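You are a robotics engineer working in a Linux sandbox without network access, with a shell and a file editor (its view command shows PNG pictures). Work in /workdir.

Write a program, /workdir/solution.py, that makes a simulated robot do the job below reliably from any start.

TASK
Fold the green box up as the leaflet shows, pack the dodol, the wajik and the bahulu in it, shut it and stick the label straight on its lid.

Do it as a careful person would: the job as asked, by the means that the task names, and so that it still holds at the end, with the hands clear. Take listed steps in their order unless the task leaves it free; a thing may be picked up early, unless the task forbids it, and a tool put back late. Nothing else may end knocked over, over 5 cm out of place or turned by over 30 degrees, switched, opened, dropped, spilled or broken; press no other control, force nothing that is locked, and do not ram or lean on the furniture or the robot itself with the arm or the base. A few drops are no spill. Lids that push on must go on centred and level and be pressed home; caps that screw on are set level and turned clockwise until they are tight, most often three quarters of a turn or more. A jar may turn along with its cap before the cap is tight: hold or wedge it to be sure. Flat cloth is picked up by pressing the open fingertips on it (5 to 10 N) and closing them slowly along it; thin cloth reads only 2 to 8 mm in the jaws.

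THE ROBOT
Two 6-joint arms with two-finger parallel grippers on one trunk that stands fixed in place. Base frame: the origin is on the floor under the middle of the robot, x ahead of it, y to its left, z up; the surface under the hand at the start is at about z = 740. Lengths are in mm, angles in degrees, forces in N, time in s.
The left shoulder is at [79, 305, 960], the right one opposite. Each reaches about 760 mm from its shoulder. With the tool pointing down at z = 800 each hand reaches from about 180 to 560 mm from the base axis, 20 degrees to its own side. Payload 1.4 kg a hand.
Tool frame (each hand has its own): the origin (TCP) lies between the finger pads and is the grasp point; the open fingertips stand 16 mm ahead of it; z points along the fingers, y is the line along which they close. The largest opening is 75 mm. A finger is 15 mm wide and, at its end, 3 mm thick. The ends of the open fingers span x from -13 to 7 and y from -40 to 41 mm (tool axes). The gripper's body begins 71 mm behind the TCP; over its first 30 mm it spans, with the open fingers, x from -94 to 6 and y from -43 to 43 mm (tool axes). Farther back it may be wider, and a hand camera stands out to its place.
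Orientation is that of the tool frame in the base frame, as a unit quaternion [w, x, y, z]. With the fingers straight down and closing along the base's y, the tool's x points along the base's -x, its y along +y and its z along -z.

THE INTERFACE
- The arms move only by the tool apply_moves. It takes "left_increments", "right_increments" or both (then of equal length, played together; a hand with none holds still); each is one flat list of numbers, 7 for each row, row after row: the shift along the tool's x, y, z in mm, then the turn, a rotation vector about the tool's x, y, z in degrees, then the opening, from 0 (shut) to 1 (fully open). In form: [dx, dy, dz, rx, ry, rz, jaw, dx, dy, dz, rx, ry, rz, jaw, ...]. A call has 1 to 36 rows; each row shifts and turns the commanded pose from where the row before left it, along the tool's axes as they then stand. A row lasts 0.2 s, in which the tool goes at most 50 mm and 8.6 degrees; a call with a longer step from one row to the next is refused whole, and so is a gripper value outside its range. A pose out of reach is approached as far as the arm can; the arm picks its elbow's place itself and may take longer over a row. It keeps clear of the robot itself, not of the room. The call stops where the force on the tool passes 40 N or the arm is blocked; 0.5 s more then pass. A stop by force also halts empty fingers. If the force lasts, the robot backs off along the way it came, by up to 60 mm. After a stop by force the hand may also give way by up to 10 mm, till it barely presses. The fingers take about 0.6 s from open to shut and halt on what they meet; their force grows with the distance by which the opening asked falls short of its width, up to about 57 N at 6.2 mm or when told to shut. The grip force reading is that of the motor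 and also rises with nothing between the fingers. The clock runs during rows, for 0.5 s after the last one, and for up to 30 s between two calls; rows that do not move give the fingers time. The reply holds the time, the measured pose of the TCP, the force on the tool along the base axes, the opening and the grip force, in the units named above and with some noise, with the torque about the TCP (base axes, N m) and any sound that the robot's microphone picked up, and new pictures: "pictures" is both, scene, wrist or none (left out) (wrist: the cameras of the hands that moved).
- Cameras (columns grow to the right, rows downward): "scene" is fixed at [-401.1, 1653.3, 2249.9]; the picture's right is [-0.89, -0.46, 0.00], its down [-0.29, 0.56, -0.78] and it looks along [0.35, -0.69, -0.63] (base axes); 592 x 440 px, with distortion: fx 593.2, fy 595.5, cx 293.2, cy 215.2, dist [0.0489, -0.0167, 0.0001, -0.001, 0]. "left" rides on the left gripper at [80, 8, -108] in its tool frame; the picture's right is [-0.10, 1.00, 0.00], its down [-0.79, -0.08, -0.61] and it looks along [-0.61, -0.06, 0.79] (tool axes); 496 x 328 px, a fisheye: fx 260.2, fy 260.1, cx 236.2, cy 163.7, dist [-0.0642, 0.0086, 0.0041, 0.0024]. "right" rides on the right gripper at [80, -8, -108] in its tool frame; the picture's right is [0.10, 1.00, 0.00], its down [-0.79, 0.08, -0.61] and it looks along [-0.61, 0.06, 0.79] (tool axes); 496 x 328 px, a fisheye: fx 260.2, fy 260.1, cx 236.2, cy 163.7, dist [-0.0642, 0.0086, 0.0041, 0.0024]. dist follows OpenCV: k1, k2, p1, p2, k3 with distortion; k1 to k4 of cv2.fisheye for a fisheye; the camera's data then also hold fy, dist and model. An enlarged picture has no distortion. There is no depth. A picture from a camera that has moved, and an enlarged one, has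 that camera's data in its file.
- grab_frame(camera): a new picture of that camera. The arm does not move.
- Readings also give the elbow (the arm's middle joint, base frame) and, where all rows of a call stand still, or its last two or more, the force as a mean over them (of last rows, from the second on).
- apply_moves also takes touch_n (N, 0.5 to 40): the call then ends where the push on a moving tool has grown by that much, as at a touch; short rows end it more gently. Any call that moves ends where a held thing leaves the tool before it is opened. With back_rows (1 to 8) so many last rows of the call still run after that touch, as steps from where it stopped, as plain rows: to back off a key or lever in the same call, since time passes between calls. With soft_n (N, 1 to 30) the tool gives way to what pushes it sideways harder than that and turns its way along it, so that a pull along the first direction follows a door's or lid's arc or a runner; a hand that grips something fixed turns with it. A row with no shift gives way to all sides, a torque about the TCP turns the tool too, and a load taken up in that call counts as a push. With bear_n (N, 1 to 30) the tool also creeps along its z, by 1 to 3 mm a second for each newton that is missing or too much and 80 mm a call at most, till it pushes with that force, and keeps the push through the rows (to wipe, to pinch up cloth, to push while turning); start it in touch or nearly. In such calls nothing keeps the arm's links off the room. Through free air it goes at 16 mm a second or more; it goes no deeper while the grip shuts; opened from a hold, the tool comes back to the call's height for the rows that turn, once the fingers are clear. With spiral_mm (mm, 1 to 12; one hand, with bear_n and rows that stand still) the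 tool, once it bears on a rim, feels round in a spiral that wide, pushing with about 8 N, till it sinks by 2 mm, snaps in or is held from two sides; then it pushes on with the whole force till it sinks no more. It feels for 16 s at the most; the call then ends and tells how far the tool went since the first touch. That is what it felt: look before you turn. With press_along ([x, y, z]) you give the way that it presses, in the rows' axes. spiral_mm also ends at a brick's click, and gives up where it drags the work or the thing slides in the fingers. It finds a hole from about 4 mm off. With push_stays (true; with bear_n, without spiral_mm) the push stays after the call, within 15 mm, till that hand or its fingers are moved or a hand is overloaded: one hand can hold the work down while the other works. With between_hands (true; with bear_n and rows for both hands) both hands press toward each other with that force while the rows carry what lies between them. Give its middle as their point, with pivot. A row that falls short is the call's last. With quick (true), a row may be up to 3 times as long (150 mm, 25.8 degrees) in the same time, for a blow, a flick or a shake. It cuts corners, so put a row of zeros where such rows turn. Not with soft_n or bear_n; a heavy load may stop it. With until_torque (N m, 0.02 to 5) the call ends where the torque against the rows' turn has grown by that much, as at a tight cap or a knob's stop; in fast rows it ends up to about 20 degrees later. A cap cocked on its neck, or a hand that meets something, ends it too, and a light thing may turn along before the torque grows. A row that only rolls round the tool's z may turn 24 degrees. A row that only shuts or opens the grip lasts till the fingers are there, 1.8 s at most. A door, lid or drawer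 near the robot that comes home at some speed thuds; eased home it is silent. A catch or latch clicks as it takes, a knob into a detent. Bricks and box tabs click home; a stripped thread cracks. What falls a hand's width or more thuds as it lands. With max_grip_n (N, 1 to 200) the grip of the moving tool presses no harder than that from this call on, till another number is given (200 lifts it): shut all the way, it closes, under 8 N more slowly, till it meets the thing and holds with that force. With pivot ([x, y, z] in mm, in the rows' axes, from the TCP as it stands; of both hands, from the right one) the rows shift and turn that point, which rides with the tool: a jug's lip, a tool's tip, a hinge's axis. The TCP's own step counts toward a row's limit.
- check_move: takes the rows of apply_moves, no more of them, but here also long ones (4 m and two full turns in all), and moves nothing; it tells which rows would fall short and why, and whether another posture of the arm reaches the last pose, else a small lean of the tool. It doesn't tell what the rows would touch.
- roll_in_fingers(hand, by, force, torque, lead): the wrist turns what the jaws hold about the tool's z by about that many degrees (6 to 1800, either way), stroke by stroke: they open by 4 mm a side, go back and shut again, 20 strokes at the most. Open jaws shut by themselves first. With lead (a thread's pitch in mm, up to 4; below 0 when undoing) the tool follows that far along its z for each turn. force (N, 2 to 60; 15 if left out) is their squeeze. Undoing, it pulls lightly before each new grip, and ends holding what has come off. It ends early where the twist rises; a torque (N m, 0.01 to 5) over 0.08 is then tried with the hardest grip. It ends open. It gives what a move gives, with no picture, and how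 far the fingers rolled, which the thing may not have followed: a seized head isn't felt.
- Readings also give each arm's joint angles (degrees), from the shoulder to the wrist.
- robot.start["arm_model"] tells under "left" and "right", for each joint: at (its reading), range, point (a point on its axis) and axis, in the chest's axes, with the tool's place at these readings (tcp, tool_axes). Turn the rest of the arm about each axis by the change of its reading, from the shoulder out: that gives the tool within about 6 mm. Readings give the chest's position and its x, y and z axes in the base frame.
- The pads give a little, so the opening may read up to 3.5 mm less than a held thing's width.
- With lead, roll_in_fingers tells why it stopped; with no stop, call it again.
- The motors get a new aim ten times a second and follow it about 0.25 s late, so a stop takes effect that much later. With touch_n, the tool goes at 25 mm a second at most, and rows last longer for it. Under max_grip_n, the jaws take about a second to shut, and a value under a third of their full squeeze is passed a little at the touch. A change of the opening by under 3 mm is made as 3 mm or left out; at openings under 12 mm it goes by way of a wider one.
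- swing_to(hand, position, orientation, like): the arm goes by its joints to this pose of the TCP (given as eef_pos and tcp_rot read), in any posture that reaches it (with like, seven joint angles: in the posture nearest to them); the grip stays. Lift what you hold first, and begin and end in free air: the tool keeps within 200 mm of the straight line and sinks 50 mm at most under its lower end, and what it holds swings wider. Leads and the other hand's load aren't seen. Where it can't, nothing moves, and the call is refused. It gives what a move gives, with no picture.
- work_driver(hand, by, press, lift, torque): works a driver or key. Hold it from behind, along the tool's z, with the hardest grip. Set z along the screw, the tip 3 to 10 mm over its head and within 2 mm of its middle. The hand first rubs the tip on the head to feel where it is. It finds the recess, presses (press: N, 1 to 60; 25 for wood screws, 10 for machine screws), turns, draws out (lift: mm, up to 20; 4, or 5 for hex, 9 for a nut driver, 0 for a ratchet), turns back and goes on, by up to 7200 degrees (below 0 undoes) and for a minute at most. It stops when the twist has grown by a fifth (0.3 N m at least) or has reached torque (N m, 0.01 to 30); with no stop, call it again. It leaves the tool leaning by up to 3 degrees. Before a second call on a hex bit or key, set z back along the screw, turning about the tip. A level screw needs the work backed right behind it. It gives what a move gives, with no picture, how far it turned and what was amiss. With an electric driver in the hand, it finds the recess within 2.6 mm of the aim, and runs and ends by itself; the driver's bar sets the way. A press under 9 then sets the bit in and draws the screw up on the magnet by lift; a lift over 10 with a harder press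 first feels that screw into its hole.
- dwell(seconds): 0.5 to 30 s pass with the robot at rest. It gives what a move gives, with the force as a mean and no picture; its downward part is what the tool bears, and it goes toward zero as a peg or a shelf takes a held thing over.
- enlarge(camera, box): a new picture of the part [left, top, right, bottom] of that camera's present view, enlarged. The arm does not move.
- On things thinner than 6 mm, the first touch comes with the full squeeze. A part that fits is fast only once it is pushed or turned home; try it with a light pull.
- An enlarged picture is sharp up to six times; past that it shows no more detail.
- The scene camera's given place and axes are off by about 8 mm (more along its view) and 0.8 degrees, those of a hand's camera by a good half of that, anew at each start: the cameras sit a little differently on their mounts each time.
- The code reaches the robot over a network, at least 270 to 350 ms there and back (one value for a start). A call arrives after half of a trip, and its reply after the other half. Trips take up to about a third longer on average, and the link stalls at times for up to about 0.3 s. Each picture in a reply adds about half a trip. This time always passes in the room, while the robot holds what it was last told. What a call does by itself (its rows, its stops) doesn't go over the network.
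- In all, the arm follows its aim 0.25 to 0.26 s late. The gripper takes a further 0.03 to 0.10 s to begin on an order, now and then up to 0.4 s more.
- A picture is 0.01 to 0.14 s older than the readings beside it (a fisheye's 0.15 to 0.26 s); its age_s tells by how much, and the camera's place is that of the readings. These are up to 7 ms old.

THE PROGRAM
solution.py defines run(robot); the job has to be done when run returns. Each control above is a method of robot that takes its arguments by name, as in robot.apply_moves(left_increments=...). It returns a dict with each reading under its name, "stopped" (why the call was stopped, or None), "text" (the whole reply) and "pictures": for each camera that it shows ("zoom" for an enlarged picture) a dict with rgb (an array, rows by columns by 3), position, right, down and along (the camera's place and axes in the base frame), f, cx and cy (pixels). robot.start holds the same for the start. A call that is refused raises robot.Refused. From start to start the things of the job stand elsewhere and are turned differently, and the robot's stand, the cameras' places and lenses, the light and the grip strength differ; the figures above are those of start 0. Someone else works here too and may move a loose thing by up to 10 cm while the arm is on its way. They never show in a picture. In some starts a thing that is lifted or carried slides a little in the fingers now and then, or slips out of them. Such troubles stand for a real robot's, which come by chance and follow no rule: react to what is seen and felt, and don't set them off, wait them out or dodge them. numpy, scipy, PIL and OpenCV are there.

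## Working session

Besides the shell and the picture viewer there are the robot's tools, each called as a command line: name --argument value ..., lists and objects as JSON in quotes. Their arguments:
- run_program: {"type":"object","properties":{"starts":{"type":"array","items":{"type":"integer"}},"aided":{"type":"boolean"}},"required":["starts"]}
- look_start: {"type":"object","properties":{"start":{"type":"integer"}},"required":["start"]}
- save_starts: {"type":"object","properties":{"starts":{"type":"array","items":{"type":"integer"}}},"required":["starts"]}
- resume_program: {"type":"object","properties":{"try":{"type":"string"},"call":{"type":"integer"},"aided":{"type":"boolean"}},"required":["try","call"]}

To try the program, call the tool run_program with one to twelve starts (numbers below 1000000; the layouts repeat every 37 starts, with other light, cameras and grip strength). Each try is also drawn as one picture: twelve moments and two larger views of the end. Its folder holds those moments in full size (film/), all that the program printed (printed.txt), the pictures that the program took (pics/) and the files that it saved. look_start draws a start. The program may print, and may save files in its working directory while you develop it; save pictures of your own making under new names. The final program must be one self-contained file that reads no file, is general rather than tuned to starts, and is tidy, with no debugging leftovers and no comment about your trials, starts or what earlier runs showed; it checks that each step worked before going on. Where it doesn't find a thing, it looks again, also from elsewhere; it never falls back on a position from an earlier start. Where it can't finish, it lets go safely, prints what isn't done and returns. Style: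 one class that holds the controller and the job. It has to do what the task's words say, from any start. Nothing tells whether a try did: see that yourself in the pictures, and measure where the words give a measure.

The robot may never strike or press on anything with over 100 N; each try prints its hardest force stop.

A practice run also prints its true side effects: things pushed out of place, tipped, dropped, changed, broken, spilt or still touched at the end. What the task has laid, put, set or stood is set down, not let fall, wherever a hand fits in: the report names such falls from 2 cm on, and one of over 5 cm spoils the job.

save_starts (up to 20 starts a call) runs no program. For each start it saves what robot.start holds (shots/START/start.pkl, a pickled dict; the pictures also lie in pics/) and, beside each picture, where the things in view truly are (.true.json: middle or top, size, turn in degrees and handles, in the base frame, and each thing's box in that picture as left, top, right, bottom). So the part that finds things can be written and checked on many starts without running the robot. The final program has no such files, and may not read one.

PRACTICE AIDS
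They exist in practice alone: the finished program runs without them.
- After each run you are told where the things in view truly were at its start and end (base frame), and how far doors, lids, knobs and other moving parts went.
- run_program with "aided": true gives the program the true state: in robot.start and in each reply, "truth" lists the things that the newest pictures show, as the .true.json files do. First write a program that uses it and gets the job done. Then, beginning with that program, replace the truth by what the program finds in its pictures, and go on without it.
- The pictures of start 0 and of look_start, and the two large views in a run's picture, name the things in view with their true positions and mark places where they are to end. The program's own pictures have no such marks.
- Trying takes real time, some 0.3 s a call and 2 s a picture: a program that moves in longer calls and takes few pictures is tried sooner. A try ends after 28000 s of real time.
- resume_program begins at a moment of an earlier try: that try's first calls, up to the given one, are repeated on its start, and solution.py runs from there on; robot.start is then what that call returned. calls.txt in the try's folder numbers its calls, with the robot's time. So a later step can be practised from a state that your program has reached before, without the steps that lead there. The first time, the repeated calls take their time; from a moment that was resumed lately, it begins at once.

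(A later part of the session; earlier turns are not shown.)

```bash
cd /workdir; cat tl.sh; cat sm.sh; grep -n "=== roll\|=== push lid\|=== raise" runs/042_start22/out.txt | cut -c1-150; sed -n '/=== raise right/,$p' runs/042_start22/out.txt | sed -E 's/ (fw|bw|tf)=/ \1=/g' | cut -c1-330 | head -70
```

```text
#!/bin/bash
# tl.sh run 'from-regex' n [width] : compact tail of a log
awk "/$2/{f=1} f" runs/$1/out.txt | grep -v '^steps' | sed -E 's/ +/ /g; s/ (lbe|lfe|rbe|rfe|low|row|liw|riw|lwt|rwt|fw|bw)=(8[5-9]|9[0-9]|10[0-9]|7[6-9]|8[0-4])\.[0-9]//g; s/ (lfe|lbe|rfe|rbe|li|ri|lt|rt)=[0-9]+\([0-9]+\)~[0-9.]+//g; s/ [0-9.]+s$//; s/\[ /[/g' | cut -c1-${4:-200} | head -$3
#!/bin/bash
# sm.sh file: one line per step
python3 - "$@" <<'PY'
import sys,re
for f in sys.argv[1:]:
    print('#',f); cur=''; n=0
    for l in open(f):
        l=l.rstrip()
        if l.startswith('==='):
            print(cur[:260]); m=re.match(r'=== (.*) by (\w)\w+ t=(\d+)\S* cost (\S+) along (\[.*?\]) box (\[.*?\])(.*)',l); cur=f"{m[3]} {m[1]} {m[2]} {re.sub(r'[.]\d','',' '.join((m[6]+m[7]).split()))}"; n=None
        elif re.match(r'\[\d+\] (near|pinch|first|over)',l) and n is None: n=re.match(r'\[(\d+)',l)[1]; cur+=f' c{n}'
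        elif 'look' in l and '~' in l and 'NEW' in l: cur+=' | '+' '.join(re.findall(r'\w+=\S+\)',l))
        elif 'NONE' in l: cur+=' NONE'
        elif any(k in l for k in ('SNAG','SIM ','STOPPED','SOUND','Error','DONE')): cur+=' !'+' '.join(l.split()).replace('SIM ','')[:70]
    print(cur[:400])
PY
204:=== raise right by left t=926.4 cost -71 along [ -0.   0. -10.] box [413.4 -47.9 120.4] 
218:=== push lid by left t=993.0 cost -41 along [-0.  -7.7 -6.4] box [462.4   5.7 113.3] 
231:=== roll right by left t=1058.8 cost -63 along [-2.8  7.4 -6.1] box [473.3 -41.2 142.8] 
300:=== roll right by left t=1298.3 cost -70 along [-3.8  6.9 -6.1] box [476.6 -53.5 137.8] 
380:=== roll right by left t=1573.5 cost -61 along [-3.2  6.9 -6.5] box [482.1 -53.1 134.3] 
=== raise right by left t=926.4 cost -71 along [ -0.   0. -10.] box [413.4 -47.9 120.4] 
  look left [292] hits 193 0.69 misfit 5 place [411.6 -46.9 120.4]  li=32(29)~3.5 rbe=61(64)~1.4 0.3s
[295] pinch t=951.1 | l tip[171.4 -16.6  24. ] err[ 2.   5.  -7.7] F[-1.7 -0.  -0.7] w1.9 g60 | r tip[-116.     2.8    0.8] err[ 4.   2.8 -2.2] F[-0.7  1.4 16.8] w69.8 g0 B415,-38,742,122,0 lbe=73.1 lfe=75.0 liw=28.8 lwt=0.9 rbe=64.2 rfe=75.4 riw=80.7 row=3.5 rwt=5.9
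[296] over t=954.8 | l tip[ 97.6 -14.   86.9] err[ 2.1  1.9 -5.6] F[ 4.8 -0.7  1.9] w1.9 g60 | r tip[-115.1    2.2    0.6] err[ 4.9  2.2 -2.4] F[-1.8  2.3 18. ] w69.4 g0 B415,-38,741,123,0 lbe=73.3 lfe=75.2 liw=28.8 lwt=0.9 rbe=89.9 rfe=89.9 riw=13.3 row=90.3 rwt=-2.6
[301] leave t=965.5 | l tip[130.6 -13.9 130.3] err[ 0.5  1.7 -2.5] F[ 0.8 -0.4 -0.6] w33.9 g0 | r tip[-115.4    2.4    0.6] err[ 4.6  2.4 -2.4] F[ 0.5  2.1 16.6] w69.8 g0 B414,-38,742,123,0 lbe=73.3 lfe=75.2 liw=28.8 lwt=0.9 rfe=75.6 riw=42.2 row=49.2 rwt=1.1
  look left [304] hits 253 0.69 misfit 0 place [410.1 -44.8 121.6] NEW li=32(29)~3.5 rbe=61(90)~1.9 ro=47(49)~2.0 ri=52(42)~3.8 0.5s
   INSPECT True {'right inner': (52, 42)}
steps 26 fold
=== slide by front by left t=968.0 cost -30 along [-2.9  0.  -9.6] box [410.1 -44.8 121.6] to [471.2  13.1 113.6]
  look left [307] hits 281 0.75 misfit 13 place [411.6 -44.6 121.4]  li=33(29)~2.6 rbe=61(71)~1.4 ro=45(49)~2.0 ri=50(42)~3.3 1.0s
[308] pinch t=987.8 | l tip[ 37.  -56.   36.8] err[-1.7  0.6 -2. ] F[-0.2 -1.1  3.2] w2.2 g60 B417,-37,742,123,0 bw=70.3 fw=89.5 lfe=75.1 rbe=67.6 rfe=85.3 riw=42.0 row=44.8 rwt=1.1
[310] leave t=993.0 | l tip[ 36.1 -48.9  85.7] err[-2.9  5.2 -3.8] F[ 0.8  0.3 -0.7] w34.2 g0 B463,13,742,115,0 bw=68.6 fw=83.2 lfe=75.1 l=-0.8 rbe=65.9 rfe=78.9 riw=41.9 row=44.2 rwt=1.1
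  look left [311] hits 282 0.84 misfit 1 place [462.4   5.7 113.3] NEW front=81(83)~1.4 li=32(29)~2.7 ri=50(42)~3.0 0.6s
steps 27 fold
=== push lid by left t=993.0 cost -41 along [-0.  -7.7 -6.4] box [462.4   5.7 113.3] 
  look left [313] hits 374 0.73 misfit 4 place [462.2   5.7 113.4]  lt=-3(1)~2.3 ri=46(42)~2.4 0.3s
[316] over t=1017.6 | l tip[ -2.9  33.6 141.4] err[-3.3  7.9 -5.7] F[-0.4  2.6 -0.4] w0.0 g44 | r tip[-123.9  -30.1    1.2] err[ 2.3  3.3 -0.2] F[ 0.6 -0.5 17.9] w0.0 g46 B463,13,742,115,0 bw=92.6 lbe=73.3 lfe=75.1 liw=28.8 llw=0.6 lwt=0.8 l=13.2 tf=-34.5
[320] leave t=1030.3 | l tip[ -1.3 166.8 178.9] err[-1.6 -1.9 -4.2] F[ 3.2 -1.3 -0.6] w0.0 g43 | r tip[-123.8  -30.1    1.4] err[ 2.3  3.3 -0.1] F[ 0.4  1.7 17.8] w0.0 g46 B467,16,742,113,0 bw=81.9 fw=83.0 lbe=73.2 lfe=75.1 liw=28.8 llw=0.6 lwt=0.8 l=2.3 tf=-34.5
  look left [322] NONE 2.9s
  look left [325] hits 317 0.68 misfit 1 place [472.3  11.  110.8] NEW back=73(77)~1.1 lid=5(1)~1.5 lt=-2(1)~2.4 rbe=65(72)~2.3 ri=46(42)~3.6 0.8s
steps 28 fold
=== slide by front by left t=1043.0 cost -30 along [-2.9  0.  -9.6] box [472.3  11.  110.8] to [467.6 -42.7 142.8]
  look left [327] hits 218 0.67 misfit 4 place [470.7  11.4 110.9]  back=74(77)~1.0 lid=6(1)~1.6 lt=-2(1)~2.4 rbe=65(72)~2.5 rt=-2(1)~2.5 ri=45(42)~2.8 0.3s
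[328] pinch t=1053.4 | l tip[ 66.  -57.   33.8] err[-0.8 -3.6 -3.1] F[-2.8 -1.8  6.1] w2.2 g60 B477,20,742,113,0 bw=76.1 fw=90.3 lfe=75.0 l=1.3 rbe=70.1 rfe=85.7 riw=41.7 row=40.5 rwt=1.1
[330] leave t=1058.8 | l tip[ 64.8 -56.3  83.5] err[-1.2 -2.2 -5. ] F[ 0.6 -1.3 -1. ] w34.2 g0 B477,-32,742,144,0 bw=71.1 fw=83.3 lfe=75.0 rbe=65.1 rfe=77.5 riw=41.7 row=40.3 rwt=1.1
  look left [331] hits 252 0.78 misfit 2 place [473.3 -41.2 142.8] NEW front=83(83)~0.7 lid=5(0)~1.8 li=32(29)~2.7 rt=-3(1)~2.6 1.2s
steps 29 fold
=== roll right by left t=1058.8 cost -63 along [-2.8  7.4 -6.1] box [473.3 -41.2 142.8] 
  look left [333] hits 106 0.91 misfit 4 place [474.5 -41.7 142.8]  lid=5(0)~1.6 li=32(29)~3.5 rt=-3(1)~2.5 0.1s
[336] over t=1079.6 | l tip[82.  32.5 57.6] err[-0.2 -2.1 -5.4] F[1.5 0.  1. ] w62.1 g0 | r tip[-14.9   4.7   0.8] err[ 1.4  2.4 -1.5] F[-0.5  0.3 17.7] w0.0 g46 B477,-32,741,144,0 bw=68.9 fw=79.1 lbe=73.1 lfe=75.0 rbe=86.3 rfe=87.5 riw=95.9 row=82.6 rwt=9.4
[338] down t=1083.8 | l tip[83.1 33.6 33.2] err[ 5.8 -1.   3.9] F[ 0.5 -0.3  5.3] w41.0 g3 | r tip[-16.4   5.6   0.9] err[-0.1  3.3 -1.5] F[ 1.4 -0.2 18. ] w0.0 g46 B477,-32,741,144,0 bw=68.9 fw=79.0 lbe=73.1 lfe=75.0 rbe=89.6 rfe=89.6 riw=124.0 row=90.1 rwt=17.5
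[340] squeeze t=1087.0 | l tip[91.1 31.3 34.7] err[-2.   1.   9.3] F[ 1.  -0.8  5.3] w18.2 g52 | r tip[-15.4   4.9   0.9] err[ 0.9  2.6 -1.5] F[ 0.3 -0.1 17.6] w0.0 g46 B477,-33,741,144,0 bw=68.7 fw=79.0 lbe=73.1 lfe=75.0 rbe=90.0 rfe=90.3 riw=124.1 row=90.5 rwt=39.0
[342] f-3 t=1091.4 | l tip[92.9 33.9 34.1] err[-0.2  3.6 13.7] F[ 6.  -2.3 14.8] w16.0 g49 | r tip[-15.7   4.9   0.8] err[ 0.6  2.6 -1.6] F[-0.3  1.5 18.3] w0.0 g46 B477,-33,741,144,0 bw=68.6 fw=79.1 lbe=73.1 lfe=75.0 rbe=89.8 rfe=89.9 riw=121.8 row=90.3 rwt=44.8
[343] f-3 t=1094.7 | l tip[93.2 34.1 34. ] err[ 0.1  3.7 13.7] F[ 4.9 -2.  13.6] w15.4 g46 | r tip[-15.7   4.9   0.8] err[ 0.6  2.6 -1.6] F[-1.   0.7 17.8] w0.0 g46 B477,-33,741,144,0 bw=68.5 fw=79.2 lbe=73.1 lfe=75.0 rbe=89.8 rfe=89.8 riw=121.2 row=90.3 rwt=46.2
[344] f-3 t=1098.0 | l tip[95.1 34.4 33.1] err[ 2.   4.1 12.8] F[ 6.  -2.1 11.7] w11.5 g44 | r tip[-15.8   5.    0.8] err[ 0.5  2.7 -1.6] F[ 0.1  0.2 17.1] w0.0 g46 B477,-33,741,144,0 bw=68.4 fw=79.3 lbe=73.1 lfe=75.0 rbe=90.0 rfe=90.1 riw=124.7 row=90.5 rwt=49.4
[345] f-3 t=1101.3 | l tip[96.7 34.4 30.9] err[ 3.5  4.  10.5] F[ 6.1 -2.  13.1] w8.3 g57 | r tip[-15.8   5.    0.8] err[ 0.5  2.7 -1.6] F[-0.6  0.7 17.8] w0.0 g46 B477,-33,741,144,0 bw=67.9 fw=79.5 lbe=73.1 lfe=75.0 rbe=89.9 rfe=89.9 riw=124.9 row=90.5 rwt=54.1
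[346] f-6 t=1103.7 | l tip[92.9 34.2 30.8] err[-0.3  3.9 10.5] F[ 3.  -1.8 12.3] w17.3 g28 | r tip[-15.6   5.    0.9] err[ 0.7  2.7 -1.5] F[-0.7  0.9 17.5] w0.0 g46 B477,-33,741,144,0 bw=67.7 fw=79.5 lbe=73.1 lfe=75.0 rbe=89.5 rfe=89.5 riw=118.3 row=90.0 rwt=48.3
[347] f-27 t=1105.4 | l tip[96.5 34.4 26.2] err[3.4 4.1 5.9] F[ 6.4 -8.2 30.9] w17.0 g26 | r tip[-15.8   5.    0.8] err[ 0.5  2.7 -1.6] F[-0.4  0.2 16.2] w0.0 g46 B477,-33,741,144,0 bw=67.6 fw=79.6 lbe=73.1 lfe=75.0 rbe=89.5 rfe=89.5 riw=118.1 row=90.0 rwt=49.5
[348] wait10 t=1116.3 | l tip[96.6 34.9 25.6] err[3.5 4.6 5.3] F[ 5.  -9.8 28.7] w17.0 g28 B477,-33,741,145,0 bw=67.4 fw=79.7 lbe=73.1 lfe=75.0 rbe=89.5 rfe=89.5 riw=117.2 row=89.9 rwt=49.9
   STOPPED stopped in row 1 (left hand): the force on the tool passed its limit at 40 N (the readings are from after the stop); the commanded pose is now the measured one
[350] f-27 t=1119.6 | l tip[92.7 37.2 29.3] err[-0.5  6.9  9. ] F[  1.3 -10.3  27.9] w16.6 g25 | r tip[-17.    5.4   1.4] err[-0.9  0.2 -3.4] F[-0.2 -2.  15.5] w0.0 g46 B478,-36,741,144,0 bw=67.6 fw=79.7 lbe=73.1 lfe=75.0 rbe=89.5 rfe=89.5 riw=118.1 row=90.0 rwt=49.4
[351] wait6 t=1126.4 | l tip[92.6 37.5 29.1] err[-0.5  7.1  8.8] F[ 0.9 -9.1 27.1] w17.0 g27 B478,-36,741,144,0 bw=67.4 fw=79.7 lbe=73.1 lfe=75.0 rbe=89.4 rfe=89.5 riw=117.0 row=89.9 rwt=50.3
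   STOPPED stopped in row 1 (left hand): the arm was blocked; the commanded pose is now the measured one
[353] f-27 t=1130.0 | l tip[91.4 39.2 26.7] err[-1.7  8.9  6.4] F[ 4.2 -6.6 26.4] w16.3 g24 | r tip[-18.1   5.2   1.4] err[-1.   0.5 -3.3] F[-1.1 -1.9 15. ] w0.0 g45 B478,-39,741,144,0 bw=67.4 fw=79.8 lbe=73.1 lfe=75.0 rbe=89.5 rfe=89.5 riw=117.9 row=90.0 rwt=50.1
[354] wait6 t=1136.9 | l tip[91.1 39.5 27.6] err[-2.1  9.1  7.3] F[ 3.2 -7.7 27.8] w17.0 g26 B478,-39,741,144,0 bw=67.3 fw=79.8 lbe=73.1 lfe=75.0 rbe=89.5 rfe=89.5 riw=117.1 row=89.9 rwt=50.4
[355] f-13 t=1140.8 | l tip[92.1 39.2 28.2] err[-1.1  8.9  7.9] F[ 1.6 -3.1 15. ] w11.5 g25 | r tip[-18.1   5.3   1.4] err[-1.   0.7 -3.3] F[-1.3 -2.  14.6] w0.0 g46 B478,-39,741,144,0 bw=66.9 fw=79.9 lbe=73.1 lfe=75.0 rbe=90.0 rfe=89.9 riw=123.6 row=90.4 rwt=51.0
[356] f-6 t=1142.8 | l tip[89.8 39.6 27.8] err[-3.3  9.2  7.5] F[ 3.5 -0.6  8.7] w18.2 g37 | r tip[-17.9   5.3   1.5] err[-0.9  0.7 -3.2] F[-1.2 -1.2 16.4] w0.0 g46 B478,-39,741,144,0 bw=67.0 fw=79.9 lbe=73.1 lfe=75.0 rbe=89.6 rfe=89.5 riw=116.7 row=89.9 rwt=49.1
[357] f-27 t=1144.5 | l tip[90.8 39.3 27.3] err[-2.3  9.   7. ] F[ 0.  -8.  27.6] w18.2 g36 | r tip[-18.1   5.4   1.4] err[-1.1  0.8 -3.3] F[ 0.4 -2.6 15.1] w0.0 g46 B478,-39,741,144,0 bw=67.2 fw=79.9 lbe=73.1 lfe=75.0 rbe=89.6 rfe=89.5 riw=116.6 row=89.9 rwt=49.6
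[358] wait3 t=1148.3 | l tip[91.9 39.2 25.5] err[-1.3  8.9  5.2] F[ 2.  -7.4 26.6] w17.0 g28 B478,-39,741,144,0 bw=67.3 fw=79.9 lbe=73.1 lfe=75.0 rbe=89.5 rfe=89.5 riw=117.7 row=89.9 rwt=50.3
   STOPPED stopped in row 8 (left hand): the held thing left the tool; the commanded pose is now the measured one
[360] f-9 t=1153.5 | l tip[93.  39.6 26.4] err[-0.2  9.2  6.1] F[ 1.4 -1.8 10.5] w8.3 g49 | r tip[-18.2   4.6   1.6] err[-1.1 -0.  -3.1] F[-1.3 -0.6 14.8] w0.0 g46 B478,-39,741,144,0 bw=66.7 fw=80.0 lbe=73.1 lfe=75.0 rbe=89.9 rfe=89.8 riw=124.2 row=90.4 rwt=55.1
[361] f-6 t=1155.3 | l tip[88.7 39.2 27. ] err[-4.4  8.8  6.6] F[1.2 0.2 7.9] w18.6 g45 | r tip[-18.1   4.7   1.6] err[-1.   0.  -3.1] F[-0.7 -0.5 14.4] w0.0 g46 B478,-39,741,144,0 bw=66.7 fw=80.0 lbe=73.1 lfe=75.0 rbe=89.5 rfe=89.5 riw=118.2 row=89.9 rwt=47.7
[362] f-27 t=1157.0 | l tip[89.2 39.1 26.9] err[-4.   8.8  6.6] F[ 1.1 -7.2 25.6] w18.2 g35 | r tip[-18.2   4.8   1.6] err[-1.1  0.1 -3.1] F[-0.7 -1.2 14.3] w0.0 g46 B478,-39,741,144,0 bw=67.0 fw=80.0 lbe=73.1 lfe=75.0 rbe=89.6 rfe=89.5 riw=116.9 row=89.9 rwt=49.4
[363] wait3 t=1160.8 | l tip[90.6 39.2 25.9] err[-2.5  8.9  5.6] F[ 2.6 -6.1 27.6] w17.9 g33 B478,-39,741,144,0 bw=67.5 fw=80.1 lbe=73.1 lfe=75.0 rbe=89.5 rfe=89.5 riw=118.5 row=90.0 rwt=48.4
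[364] f-16 t=1164.5 | l tip[89.7 39.2 27.1] err[-3.4  8.9  6.8] F[ 3.6 -3.1 16.7] w15.4 g56 | r tip[-18.3   4.8   1.4] err[-1.3  0.1 -3.2] F[ 0.2 -1.  14.4] w0.0 g46 B478,-39,741,144,0 bw=67.1 fw=80.1 lbe=73.1 lfe=75.0 rbe=89.6 rfe=89.7 riw=123.3 row=90.3 rwt=46.2
[365] f-6 t=1166.4 | l tip[90.5 39.5 26.3] err[-2.7  9.2  6. ] F[ 3.8 -0.2  6.7] w16.3 g23 | r tip[-18.2   4.9   1.6] err[-1.2  0.2 -3.1] F[-0.1 -1.5 15.6] w0.0 g46 B478,-39,741,144,0 bw=66.8 fw=80.1 lbe=73.1 lfe=75.0 rbe=89.8 rfe=89.9 riw=122.4 row=90.4 rwt=46.3
[366] f-27 t=1168.1 | l tip[89.9 39.1 26.7] err[-3.3  8.8  6.4] F[ 3.9 -7.8 26.3] w16.0 g18 | r tip[-18.3   4.7   1.5] err[-1.2  0.1 -3.1] F[-0.4 -1.7 13.1] w0.0 g46 B478,-39,741,144,0 bw=66.6 fw=80.2 lbe=73.1 lfe=75.0 rbe=89.8 rfe=89.9 riw=122.0 row=90.3 rwt=47.3
[367] wait3 t=1171.9 | l tip[87.8 39.2 27.7] err[-5.4  8.9  7.3] F[ 1.7 -7.  24.8] w22.4 g60 B477,-39,741,144,0 bw=66.9 fw=80.1 lbe=73.1 lfe=75.0 rbe=89.4 rfe=89.5 riw=118.5 row=89.8 rwt=42.2
[368] f-13 t=1175.6 | l tip[90.2 39.7 26.9] err[-2.9  9.3  6.6] F[ 1.3 -0.9 10.8] w15.4 g31 | r tip[-18.4   4.9   1.5] err[-1.3  0.3 -3.1] F[-0.3 -0.5 15. ] w0.0 g46 B477,-39,741,144,0 bw=67.4 fw=80.2 lbe=73.1 lfe=75.0 rbe=89.6 rfe=89.6 riw=120.5 row=90.1 rwt=49.8
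[369] f-6 t=1178.0 | l tip[89.3 39.4 27. ] err[-3.9  9.1  6.7] F[0.3 0.3 6.4] w18.6 g50 | r tip[-18.3   5.    1.5] err[-1.3  0.3 -3.1] F[-1.5 -1.3 15. ] w0.0 g46 B477,-39,741,144,0 bw=67.4 fw=80.2 lbe=73.1 lfe=75.0 rbe=89.5 rfe=89.5 riw=119.0 row=90.0 rwt=46.8
[370] f-27 t=1179.6 | l tip[91.5 39.  25.6] err[-1.6  8.6  5.3] F[ 1.3 -7.5 24.8] w17.0 g26 | r tip[-18.5   5.    1.5] err[-1.4  0.3 -3.1] F[-0.4 -3.2 15.3] w0.0 g46 B477,-39,741,144,0 bw=67.5 fw=80.2 lbe=73.1 lfe=75.0 rbe=89.5 rfe=89.5 riw=119.0 row=90.0 rwt=49.4
[371] wait10 t=1190.5 | l tip[88.4 39.2 28.2] err[-4.8  8.9  7.8] F[ 6.6 -6.4 26.4] w20.5 g54 B477,-39,741,144,0 bw=68.3 fw=80.2 lbe=73.1 lfe=75.0 rbe=89.5 rfe=89.6 riw=120.2 row=90.0 rwt=42.8
   STOPPED stopped in row 1 (left hand): the arm was blocked; the commanded pose is now the measured one
[373] f-27 t=1194.4 | l tip[86.5 41.5 28.1] err[-6.7 11.2  7.8] F[-1.8 -4.7 24.2] w17.3 g34 | r tip[-19.5   4.9   1.6] err[-1.   1.1 -3.3] F[ 0.3 -2.  14.8] w0.0 g47 B479,-44,741,144,0 bw=68.3 fw=80.2 lbe=73.0 lfe=74.9 rbe=89.5 rfe=89.6 riw=119.7 row=90.1 rwt=47.1
[374] wait6 t=1201.2 | l tip[85.4 41.9 28.1] err[-7.8 11.6  7.8] F[ 0.6 -3.4 22.6] w18.9 g57 B479,-44,741,144,0 bw=68.1 fw=80.0 lbe=73.0 lfe=74.9 rbe=89.5 rfe=89.6 riw=120.1 row=90.0 rwt=44.5
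   STOPPED stopped in row 1 (left hand): the arm was blocked; the commanded pose is now the measured one
[376] f-27 t=1205.3 | l tip[82.  43.5 29. ] err[-11.2  13.2   8.7] F[ 2.7 -4.5 26.5] w18.6 g38 | r tip[-20.2   5.    1.5] err[-1.5  1.3 -3.4] F[-0.2 -2.4 15.7] w0.0 g46 B482,-48,741,144,0 bw=68.3 fw=80.0 lbe=73.0 lfe=74.9 rbe=89.5 rfe=89.6 riw=119.6 row=90.0 rwt=45.4
[377] wait6 t=1212.1 | l tip[81.6 43.9 28.9] err[-11.5  13.6   8.5] F[ 1.8 -4.  27.3] w20.2 g54 B482,-48,741,144,0 bw=68.3 fw=79.9 lbe=73.0 lfe=74.9 rbe=89.5 rfe=89.5 riw=119.6 row=90.0 rwt=42.9
[378] f-9 t=1215.8 | l tip[83.6 43.8 28.3] err[-9.6 13.4  8. ] F[-1.8  0.9 10. ] w11.8 g24 | r tip[-20.    5.1   1.6] err[-1.3  1.5 -3.2] F[-2.1 -1.4 14.8] w0.0 g46 B482,-48,741,144,0 bw=67.8 fw=79.9 lbe=73.0 lfe=74.9 rbe=89.9 rfe=89.9 riw=123.2 row=90.4 rwt=50.9
[379] f-6 t=1218.2 | l tip[81.8 42.2 28.2] err[-11.3  11.9   7.8] F[-2.9 -0.   7.1] w17.0 g28 | r tip[-20.    5.2   1.6] err[-1.3  1.5 -3.2] F[-1.  -2.  16.4] w0.0 g46 B482,-48,741,144,0 bw=67.7 fw=79.9 lbe=73.0 lfe=74.9 rbe=89.5 rfe=89.5 riw=118.4 row=90.0 rwt=49.2
```

```bash
cd /workdir; for r in 22 23 8 14 19; do echo "## $r"; awk '/=== push back/{f=1;print;next} /===/{f=0} f' runs/042_start$r/out.txt | grep -E '^\[|===' | sed -E 's/ (lbe|lfe|rbe|rfe|liw|riw|lwt|rwt)=[-0-9.]+//g; s/ +/ /g; s/err\[[^]]*\]//g' | cut -c1-230; done; cat src/01_const.py
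```

```text
## 22
=== push back by right t=572.0 cost -37 along [-0. -2.4 -9.7] box [ 438.5 -34. -176.9] 
[213] over t=603.1 | r tip[32.5 17.3 35.5]  F[2.3 5.4 7.6] w0.0 g41 | l tip[156. 14.1 4.5]  F[ 1.6 -3.3 22.4] w0.0 g44 B440,-23,741,-174,0 bw=138.4 fw=83.0 l=1.0 tf=-35.0
[216] leave t=628.3 | r tip[ 31.1 285.8 92.2]  F[-1.6 -0.7 0. ] w0.0 g41 | l tip[155.1 14.2 4.4]  F[ 1.3 -2.5 22.3] w0.0 g43 B440,-23,742,-174,0 bw=83.0 fw=83.0 l=0.9
## 23
=== push back by left t=415.5 cost -54 along [ 0. 0. -10.] box [446.5 45.7 -12.6] 
[156] over t=442.5 | l tip[-64.5 18.5 36.8]  F[-2.8 5.1 5.6] w0.0 g45 | r tip[-153.1 16.6 5.1]  F[-1. -2.9 24.2] w0.0 g46 B452,33,742,-14,0 bw=137.6 fw=83.4 llw=0.8 l=1.5 tf=-18.8
[160] leave t=469.5 | l tip[-60.7 346.5 94.2]  F[-2.4 -1.8 -0.5] w0.0 g45 | r tip[-152.9 16.6 5.1]  F[ 0.1 0.4 24. ] w0.0 g45 B452,33,742,-14,0 bw=83.8 fw=83.3 llw=0.8 l=1.2 tf=-18.8
## 8
=== push back by right t=413.8 cost -47 along [-4.4 -4.4 -7.9] box [ 328.5 7.9 -130.1] 
[143] over t=435.1 | r tip[-26.9 29.1 27.9]  F[ 2.9 7.3 10.6] w0.0 g41 | l tip[-153.3 14.2 3.8]  F[-1.1 -1.7 24.1] w0.0 g41 B316,13,741,-130,0 bw=138.6 fw=83.4 l=1.3
[147] leave t=460.7 | r tip[-34.1 223.8 88.7]  F[ 3.4 -3.1 -0.3] w0.0 g41 | l tip[-154.2 13.7 4.1]  F[-1.2 -1.3 22. ] w0.0 g41 B309,23,742,-134,0 bw=81.6 fw=83.3 l=1.2 tf=3.6
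## 14
=== push back by left t=546.3 cost -41 along [ 4.4 -4.4 -7.9] box [305.9 47.4 -43.7] 
[193] over t=580.5 | l tip[58.4 24.9 29.7]  F[-2.1 7.2 10.8] w0.0 g38 | r tip[152.9 -36.1 3.4]  F[-0.1 -2.1 20.9] w0.0 g37 B302,43,741,-43,0 bw=138.7 fw=83.1 l=1.4 tf=5.7
[197] leave t=606.6 | l tip[ 65.1 264.3 92.4]  F[-2.8 -3.1 1.2] w0.0 g37 | r tip[152.8 -36. 3.4]  F[-0.4 0.1 20.9] w0.0 g37 B302,42,742,-43,0 bw=86.9 fw=83.1 l=0.7 tf=5.7
## 19
=== push back by right t=391.0 cost -38 along [-1.7 -1.7 -9.7] box [ 431.7 101.5 -160.1] 
[144] over t=417.7 | r tip[37. 23.5 36.4]  F[0.3 4.3 3.5] w0.0 g39 | l tip[155.6 15. 2.5]  F[ 2. 2.2 23.5] w0.0 g36 B444,97,741,-160,0 bw=137.4 fw=83.9 l=1.3 rlw=1.3 tf=5.8
[148] leave t=444.4 | r tip[ 33.9 307.7 89.4]  F[ 0.3 -0.7 0. ] w0.0 g39 | l tip[156. 15. 2.2]  F[ 1.5 1. 21.7] w0.0 g35 B444,98,742,-159,0 bw=86.3 fw=83.9 l=1.2 rlw=1.3


# The blank, lying flat. Each panel: its parent, the way in which it extends from its crease,
# the crease's distance from the middle along that way, and its outline from crease end to crease end.
HALF_CARD = 1.5
FLOOR_X, FLOOR_Y, WALL = 98.3, 54.1, 63.1
EAR = [(95, 57), (143, 58), (147, 62), (147, 100), (122, 114), (95, 115.2)]
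MIDDLE_PANELS = {
    "front": ("floor", -Y, 54.1, [(-97, -54.1), (-97, -117.3), (-11, -117.3), (-7.5, -109.5), (0, -106.5),
                                  (7.5, -109.5), (11, -117.3), (97, -117.3), (97, -54.1)]),
    "back": ("floor", Y, 54.1, [(97, 54.1), (97, 117.2), (-97, 117.2), (-97, 54.1)]),
    "lid": ("back", Y, 117.2, [(88, 117.2), (88, 221.8), (-88, 221.8), (-88, 117.2)]),
    "tuck": ("lid", Y, 221.8, [(83.5, 221.8), (83.5, 262), (81, 271), (75, 277), (67, 280), (-67, 280),
                               (-75, 277), (-81, 271), (-83.5, 262), (-83.5, 221.8)]),
}
SIDE_PANELS = {
    "front ear": ("front", 95, [(x, -y) for x, y in EAR[::-1]]),
    "back ear": ("back", 95, EAR),
    "outer": ("floor", 98.3, [(98.3, -55.5), (161.3, -55.5), (161.3, 55.5), (98.3, 55.5)]),
    "top": ("outer", 161.3, [(161.3, -53.5), (168.1, -53.5), (168.1, 53.5), (161.3, 53.5)]),
    "inner": ("top", 168.1, [(168.1, -51.5), (232, -49), (232, 49), (168.1, 51.5)]),
    "wing": ("lid", 87, [(87, 118), (100, 123), (115, 132), (130, 146), (143.5, 165), (143.5, 197), (87, 216.8)]),
}
SLOT = [(89, 17), (89, 39.5), (94, 39.5), (94, 17), (89, 17)]

# The sweets in the order of packing, with the hues of their wrappers (0 is red, 1 yellow), and the things' sizes.
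SWEETS = {"dodol": (0.15, 0.55), "wajik": (0.55, 1.0), "bahulu": (-0.3, 0.15)}
SWEET, FEEDER, LABEL = np.array([46.0, 85, 18]), np.array([118.0, 120, 75]), np.array([60.0, 80])

# The left gripper's outline as its camera sees it when it is open, from the fingertips.
GRIPPER_OUTLINE = [
    [(6.5, -62, -75), (7.4, -61.1, -71.3), (7.4, -55.1, -56.6), (7.1, -47.6, -38), (6.7, -44.4, -28.9),
     (6, -40.2, -1.3), (6, -37.5, -1.3), (-7.3, -37.5, -1.6), (-37.1, -37.5, -44.1), (-48.4, -37.5, -60.8)],
    [(-36.4, 37.5, -47.6), (-8.8, 37.5, -3.4), (6, 37.5, -1.3), (6, 40.2, -1.3), (7.2, 44.4, -29.9),
     (7.6, 49.8, -44), (7.1, 59.8, -67), (6.4, 60.6, -80.6)],
    [(2.3, -17.9, -88.6), (2.3, -1, -88.6)],
    [(8.4, 3.1, -81.7), (8.5, 21, -81.7)],
]

PALM = np.array([8.4, 0, -81.7])

# For each joint: how far its motor and its gear give (degrees per N m), and its dead band from friction.
SOFTNESS = 1 / np.radians([80, 80, 80, 10, 10, 10])
GIVE = np.array([0.1, 0.03, 0.04, 0.25, 0.55, 0.4])
DEAD_BAND = np.array([0.22, 0.9, 0.62, 0.63, 0.48, 0.5])
# How far the fingertips may be told beyond what they press on before the robot takes the arm for blocked.
LONGEST_LAG, SHOVE_LAG = 128.0, 190.0
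# What is learnt about an arm: joint offsets, pose of its base, pose of its camera, give under load.
ARM_MEAN = np.r_[np.zeros(18), 0, 0, -0.1, 0.6, 0.9, 0]
ARM_SPREAD = np.r_[np.full(6, 3.0), 1, 1, 1, 15, 15, 8, 0.4, 0.4, 0.4, 4, 4, 6, 0.01, 0.2, 0.3, 0.5, 0.5, 0.5]
LOOK_NOISE = np.r_[np.full(3, 0.15), np.full(3, 0.7)]
PLATE = (np.array([-150, -600, 801]), np.array([151, 600, 864]))

# A crease: its stiffness (N mm per degree and mm of length), the share of a bend that stays, the bend
# that springs back whole, and the time in which that part sets too while the bend is held.
CREASE, SET_SHARE, YIELD, CREEP = 0.013, 0.6, 15.0, 10.0
# Flaps that are lifted off the table: their length, and where along the crease they can be taken.
FLAPS = {"front": (63.2, (-72, -45, 45, 72)), "lid": (104.6, (-60, 0, 60)), "tuck": (58.2, (-48, 0, 48)),
         **{f"{h} inner": (60.0, (0,)) for h in HANDS}, **{f"{h} wing": (56.5, (181 * SIDE[h],)) for h in HANDS}}
HOLD, PINCH_HOLD, LEVER_PRESS, PINCH_PRESS, SWEET_GRIP, TWIST = 15.0, 7.0, 19.0, 3.8, 4.0, 450.0
FLAP_TIME, WALL_TIME, TUCK_TIME, WING_PEAK, LID_PRESS = 14, 18, 24, 153, 22.0
# Pressing a rolled wall home: where along it the palm bears, the steady force and the brief one, and the jaws' openings.
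RIDGE_SPOT, RIDGE_PRESS, SHOVE, LOOSE, SNUG = -36.0, 27.0, 37.0, 14.5, 9.8
# Grips on a sweet: how far the hand leans along it, and how far from its middle it is taken.
GRIP_LEANS, GRIP_OFFSETS = (0, 14, -14, 24, -24, 31, -31, 42, -42, 55, -55), (0, 8, -8, 15, -15, 26, -26)
# How wide the fingers open between two sweets to make room for the third.
ROOM = 53.0
# How far from the label's middle the fingertips hold it and how far it follows them as they leave; the middle of the shut lid's top.
LABEL_GRIP, LABEL_DRAG, LID = 23.0, 3.0, np.array([0, 1.8, WALL + 2 * HALF_CARD])


class Snag(Exception):
    """A step that did not go as planned."""


def to(goal=None, **more):
    """A waypoint: goal (pose of the fingertips), force, at (where it acts), jaw, step, rows, angles (of the box)."""
    return dict(more, goal=goal)


def aimed(along, x):
    """The turn of a hand with its fingers along a way and its camera toward x."""
    along = unit(along)
    x = unit(x - along * dot(along, np.asarray(x, float))[..., None])
    return np.stack(np.broadcast_arrays(x, np.cross(along, x), along), -1)


def placed(turn, place, at=(0, 0, 0)):
    """The pose with this turn that puts the hand's point `at` on a place."""
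    return pose(turn, place) @ shift(-np.asarray(at, float))


def choices(*lists):
    """All the combinations of some values, as one array for each list."""
    return [v.ravel() for v in np.meshgrid(*(np.asarray(v) for v in lists), indexing="ij")]


def uprights(tilts=(14, 28)):
    """Turns of a hand that points more or less down, and their tilts."""
    tilt, way, roll = choices((0, *tilts), range(0, 360, 45), range(0, 360, 45))
    tilt, way, roll = (v[(tilt > 0) | (way == 0)] for v in (tilt, way, roll))
    return spin(np.c_[cos(way), sin(way), 0 * way], tilt) @ spin(Z, roll) @ spin(Y, 180), tilt


def drag(force):
    """The level part of a force on the box, less the friction that its downward part makes."""
    level = force * (1, 1, 0)
    return level * np.clip(1 + 0.3 * force[..., 2] / (norm(level) + 0.01), 0, 1)[..., None]


def block(place, size):
    return place, size * (-0.5, -0.5, 0), size * (0.5, 0.5, 1)


def box_distance(points, low, high):
    gap = np.maximum(low - points, points - high)
    return norm(np.maximum(gap, 0)) + np.minimum(gap.max(-1), 0)


class Packer:
    """The controller of the two arms, and the job."""
```

```bash
cd /workdir; for r in 22 23; do echo "## $r"; awk '/=== lift the lid/{f=1} /=== push (left|right) back/{f=0} f' runs/042_start$r/out.txt | grep -v '^steps' | sed -E 's/ (lbe|lfe|rbe|rfe|liw|riw|lwt|rwt)=[-0-9.]+//g; s/ +/ /g; s/err\[[^]]*\]//g' | cut -c1-200 | head -24; done; ls runs/042_start22 runs/042_start22/film | head -60 | tr '\n' ' '
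```

```text
## 22
=== lift the lid by right t=499.1 cost -41 along [-6.4 -3.4 -6.9] box [ 341.9 -33. -127.8] 
 look right [190] hits 196 0.72 misfit 1 place [ 342.6 -33.5 -127.7] 0.1s
 STOPPED stopped in row 14 (right hand): the held thing left the tool; the commanded pose is now the measured one
[194] pinch t=523.8 | r tip[-28.1 237.3 36. ]  F[0.4 1.4 2. ] w2.6 g23 | l tip[-153.6 0.6 4. ]  F[ 0.6 -2.7 19.1] w0.0 g46 B344,-27,743,-127,1 llw=0.6 low=0.6 l=2.3 tf=59.8
[195] over t=530.1 | r tip[-30.7 -34.7 184.7]  F[ 0.2 1.9 -0.3] w2.6 g23 | l tip[-153.8 0.5 4.1]  F[ 1.7 -2.2 19. ] w0.0 g46 B344,-27,742,-127,0 fw=83.0 llw=0.6 l=5.6 tf=-12.9
[196] leave t=535.2 | r tip[-27.9 123.6 246.2]  F[ 0.9 -0.5 -0.6] w34.6 g0 | l tip[-154.5 0.5 4. ]  F[ 0.1 -1.9 19.9] w0.0 g46 B344,-27,741,-127,0 bw=51.7 fw=83.0 llw=0.6 l=0.9 tf=7.2
 look right [198] hits 154 0.77 misfit 0 place [ 340. -36. -128.5] NEW back=53(52)~0.8 0.6s
=== slide by front by left t=537.3 cost -33 along [ 0. 0. -10.] box [ 340. -36. -128.5] to [ 441.9 -24.6 -176.5]
 ANCHOR left False [ 0.1 -0.1 0. -0.1 -0. 0.2] 1.099999999999909
 look left [202] hits 135 0.52 misfit 5 place [ 340.4 -34.5 -128.6] 1.3s
[203] pinch t=563.5 | l tip[ 44.8 -57.8 34.1]  F[-0.3 -1. 2.5] w2.2 g60 B341,-27,742,-128,0 bw=49.3 fw=91.0
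[205] leave t=570.1 | l tip[ 46.7 -55.6 84.3]  F[ 0. 0. -1.1] w34.2 g0 B440,-27,742,-175,0 bw=43.2 fw=83.1 l=-1.4
 look left [207] hits 204 0.58 misfit 1 place [ 438.5 -34. -176.9] NEW front=83(83)~0.6 back=52(43)~2.3 1.1s
=== push back by right t=572.0 cost -37 along [-0. -2.4 -9.7] box [ 438.5 -34. -176.9] 
 look right [210] NONE 4.5s
[213] over t=603.1 | r tip[32.5 17.3 35.5]  F[2.3 5.4 7.6] w0.0 g41 | l tip[156. 14.1 4.5]  F[ 1.6 -3.3 22.4] w0.0 g44 B440,-23,741,-174,0 bw=138.4 fw=83.0 l=1.0 tf=-35.0
[216] leave t=628.3 | r tip[ 31.1 285.8 92.2]  F[-1.6 -0.7 0. ] w0.0 g41 | l tip[155.1 14.2 4.4]  F[ 1.3 -2.5 22.3] w0.0 g43 B440,-23,742,-174,0 bw=83.0 fw=83.0 l=0.9
 look right [218] hits 91 0.95 misfit 0 place [ 437.1 -30.9 -176. ] NEW back=83(83)~1.4 tuck=9(-35)~2.5 0.2s
## 23
=== lift the lid by left t=352.6 cost -39 along [ 6.4 -3.4 -6.9] box [352.9 93.7 -53.8] 
 look left [137] hits 261 0.88 misfit 3 place [353. 93.4 -53.8] (-1)~1.4 0.1s
[140] pinch t=372.1 | l tip[-53.7 242.1 46.2]  F[-1.9 -0.1 1.8] w2.0 g60 | r tip[149.1 -6.7 5. ]  F[ 1.3 -2.2 23.3] w0.0 g46 B358,83,742,-54,0 fw=82.8 llw=0.8 l=0.8 tf=61.5
[141] over t=379.6 | l tip[-51.3 -38.8 199.3]  F[3.3 2.2 0.6] w2.0 g60 | r tip[149.2 -6. 5.5]  F[ 1.6 -3.8 23.1] w0.0 g45 B357,83,742,-54,0 fw=82.8 llw=0.8 l=5.9 row=-0.9 tf=-13.3
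[142] leave t=384.6 | l tip[-53.3 122.7 261.9]  F[ 0.1 -1.3 -1.2] w34.0 g0 | r tip[149.1 -6.1 5.2]  F[ 0.9 -3.9 24.3] w0.0 g45 B357,83,741,-54,0 bw=51.2 fw=82.8 llw=0.8 tf=6.8
 look left [144] hits 214 0.76 misfit 1 place [351.3 93.8 -52.8] NEW back=51(51)~0.8 lid=0(6)~1.2(-1)~1.1 0.3s
=== slide by front by left t=386.6 cost -33 along [ 0. 0. -10.] box [351.3 93.8 -52.8] to [449.5 42.2 -12.8]
 look left [147] hits 121 0.51 misfit 0 place [351.4 93.2 -52.7] (-1)~1.7 0.5s
[148] pinch t=409.4 | l tip[-47.9 -55.3 33.2]  F[-1.2 -1.5 4.4] w2.0 g60 B356,83,741,-54,0 bw=49.2 fw=89.8
[150] leave t=415.5 | l tip[-45.1 -54.3 87.4]  F[-1.5 -0.2 -1. ] w34.0 g0 B452,33,742,-14,0 bw=42.5 fw=83.4 l=-1.4
 look left [151] hits 208 0.85 misfit 3 place [446.5 45.7 -12.6] NEW front=82(83)~0.6(-1)~1.7 0.6s
=== push back by left t=415.5 cost -54 along [ 0. 0. -10.] box [446.5 45.7 -12.6] 
 look left [153] NONE 0.1s
[156] over t=442.5 | l tip[-64.5 18.5 36.8]  F[-2.8 5.1 5.6] w0.0 g45 | r tip[-153.1 16.6 5.1]  F[-1. -2.9 24.2] w0.0 g46 B452,33,742,-14,0 bw=137.6 fw=83.4 llw=0.8 l=1.5 tf=-18.8
[160] leave t=469.5 | l tip[-60.7 346.5 94.2]  F[-2.4 -1.8 -0.5] w0.0 g45 | r tip[-152.9 16.6 5.1]  F[ 0.1 0.4 24. ] w0.0 g45 B452,33,742,-14,0 bw=83.8 fw=83.3 llw=0.8 l=1.2 tf=-18.8
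 look left [164] hits 218 0.84 misfit 0 place [449. 43.2 -13. ] NEW back=85(84)~1.2 lid=-4(1)~1.9 tuck=6(-19)~2.5(-1)~1.7 0.3s
 INSPECT True {'tuck': (6, -19)}
=== slide by front by left t=480.4 cost -33 along [ 0. 0. -10.] box [449. 43.2 -13. ] to [445.6 126.1 -69. ]
 look left [166] hits 117 0.59 misfit 21 place [445.5 40.8 -13.5] lid=-4(1)~1.6 tuck=6(-19)~2.5(-1)~1.7 2.7s
[167] pinch t=509.6 | l tip[-76. -55.9 34.5]  F[ 1. -0.8 2.6] w2.0 g60 B452,26,742,-15,0 bw=81.4 fw=90.4 llw=0.8 l=0.7
[169] leave t=516.6 | l tip[-70.7 -55.6 89.3]  F[ 0.1 -0.3 -0.3] w34.0 g0 B446,108,741,-70,0 bw=77.1 fw=83.4 llw=0.8 tf=-18.8
 look left [170] NONE 1.5s
 look left [172] hits 258 0.70 misfit 2 place [441.9 119.2 -69.2] NEW front=83(83)~0.5 lid=-4(-0)~1.5 tuck=6(-19)~2.5 0.3s
 INSPECT True {'tuck': (6, -19)}
runs/042_start22: calls.txt ck0_call50.pkl ck10_call143.pkl ck11_call156.pkl ck12_call165.pkl ck13_call173.pkl ck14_call180.pkl ck15_call187.pkl ck16_call198.pkl ck17_call207.pkl ck18_call218.pkl ck19_call230.pkl ck1_call50.pkl ck20_call236.pkl ck21_call252.pkl ck22_call259.pkl ck23_call270.pkl ck24_call281.pkl ck25_call289.pkl ck26_call304.pkl ck27_call311.pkl ck28_call325.pkl ck29_call331.pkl ck2_call60.pkl ck30_call405.pkl ck31_call492.pkl ck32_call569.pkl ck3_call70.pkl ck4_call82.pkl ck5_call92.pkl ck6_call99.pkl ck7_call110.pkl ck8_call122.pkl ck9_call130.pkl film film.png log.pkl out.txt pics printed.txt solution.py z0297.png z0302.png z0337.png z0339.png z0341.png z0403.png z0414.png z0417.png z0419.png z0487.png z0499.png z0501.png z0503.png  runs/042_start22/film: 00_0s.png 01_43s.png 02_108s.png 
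```

```bash
cd /workdir; cat > an30.py <<'E'
import re,sys,glob
for f in sorted(glob.glob('runs/04[02]_*/out.txt')):
    on=False; out=[]; cur=None; vals=[]
    for l in open(f):
        if l.startswith('==='):
            if on and cur: out.append(cur+':'+(('%.0f'%min(vals))+'/'+('%.0f'%vals[-1]) if vals else '-'))
            t=re.match(r'=== (.*) by',l)[1]; vals=[]
            if t=='push back': on=True
            cur=''.join(w[0] for w in t.split()[:4]) if not t.startswith('slide') else 'S'
            if t.startswith('roll'): cur='ROLL'
            if t.startswith('raise'): cur='up'
            if t.startswith('fold'): cur='f'
        m=re.search(r' bw=([-0-9.]+)',l)
        if m: vals.append(float(m[1]))
        if 'click' in l and on and 'SOUND' in l:
            out.append(cur+':%.0f CLICK'%min(vals)); break
    print(f[5:-8], ' '.join(out)[:330])
E
python3 an30.py
```

```text
Traceback (most recent call last):
  File "/workdir/an30.py", line 16, in <module>
    out.append(cur+':%.0f CLICK'%min(vals)); break
                                 ~~~^^^^^^
ValueError: min() iterable argument is empty
```

```bash
cd /workdir; sed -i "s/%min(vals)); break/%min(vals or [0])); break/" an30.py; python3 an30.py
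```

```text
040_start1 pb:84/84 prbe:76/76 prfe:76/76 S:74/74 plbe:- S:72/72 plbe:71/71 plfe:- f:- up:- ROLL:0 CLICK
040_start10 pb:86/86 plbe:78/78 plfe:77/77 S:77/77 prbe:84/84 S:79/79 prfe:- prfe:- prfe:- f:- up:- ROLL:- ROLL:0 CLICK
040_start11 
040_start12 pb:82/82 S:74/74 plbe:71/71 plfe:71/71 prbe:69/69 prfe:69/69 f:- up:- S:69/69 ROLL:- ROLL:68/68
040_start16 pb:87/87 plbe:101/101 plbe:77/77 plfe:- plfe:- plfe:- S:- plfe:- plfe:- plfe:- S:75/75 plfe:75/75 plfe:- S:76/76 prbe:79/79 prfe:- f:- up:- ROLL:- ROLL:0 CLICK
040_start17 pb:104/104 S:78/78 prbe:76/76 prfe:- S:74/74 plbe:75/75 plfe:- plfe:75/75 f:75/75 up:- ROLL:0 CLICK
040_start18 pb:84/84 plbe:- plfe:75/75 S:72/72 prbe:70/70 prfe:70/70 f:70/70 up:- ROLL:- ROLL:0 CLICK
040_start20 pb:77/77 pb:118/118 prbe:18/18 pb:72/72 pb:- pb:92/92 S:89/89 plbe:122/122 plbe:- plbe:105/105 S:- plbe:111/111 plbe:92/92 S:- plbe:- plfe:- S:- prbe:- S:- prfe:- prfe:- S:- S:- S:- S:- f:83/83
040_start25 pb:83/83 S:81/81 plbe:- plfe:- plfe:- prbe:72/72 prfe:72/72 f:- up:- S:72/72 ROLL:0 CLICK
040_start26 pb:88/88 prbe:- prbe:- prbe:78/78 prfe:78/78 S:76/76 plbe:78/78 plfe:- f:78/78 up:- ROLL:0 CLICK
040_start4 pb:83/83 plbe:75/75 plfe:75/75 plfe:- S:72/72 prbe:73/73 prfe:- f:- up:- ROLL:0 CLICK
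040_start6 pb:85/85 prbe:- prfe:- S:76/76 plbe:75/75 plfe:- f:- up:- ROLL:0 CLICK
042_start14 pb:87/87 prbe:77/77 prfe:86/86 prfe:- S:79/79 plbe:76/76 plfe:- plfe:- f:77/77 up:- ROLL:0 CLICK
042_start19 pb:86/86 prbe:- prfe:- prfe:- prfe:- prfe:- S:78/78 plbe:76/76 plfe:- f:76/76 up:- ROLL:0 CLICK
042_start22 pb:83/83 prbe:- prfe:- prfe:- S:72/72 plbe:73/73 plfe:- f:- up:- S:69/69 pl:82/82 S:71/71 ROLL:67/67 ROLL:-
042_start23 pb:84/84 S:77/77 plbe:77/77 plfe:76/76 prbe:71/71 prfe:71/71 f:- up:- S:71/71 pl:84/84 S:74/74 S:72/72 up:- S:72/72 pl:- pl:- ROLL:- ROLL:- ROLL:- ROLL:- ROLL:0 CLICK
042_start37 pb:- prbe:65/65 plbe:- plbe:- plfe:- plfe:72/72 plfe:- S:71/71 prfe:- S:13/16 S:16/16 ltl:28/28 lt:27/27 lf:23/23 S:23/23 f:20/24 f:25/50 ltl:30/30 ltl:30/30 ltl:28/28 S:26/26 S:22/22 ltl:- ltl:30/30 ltl:29/31 ltl:30/30 S:- S:24/24 ltl:24/24
042_start8 pb:82/82 plbe:74/74 plfe:74/74 S:72/72 prbe:- prfe:- f:- up:- S:73/73 ROLL:0 CLICK
```

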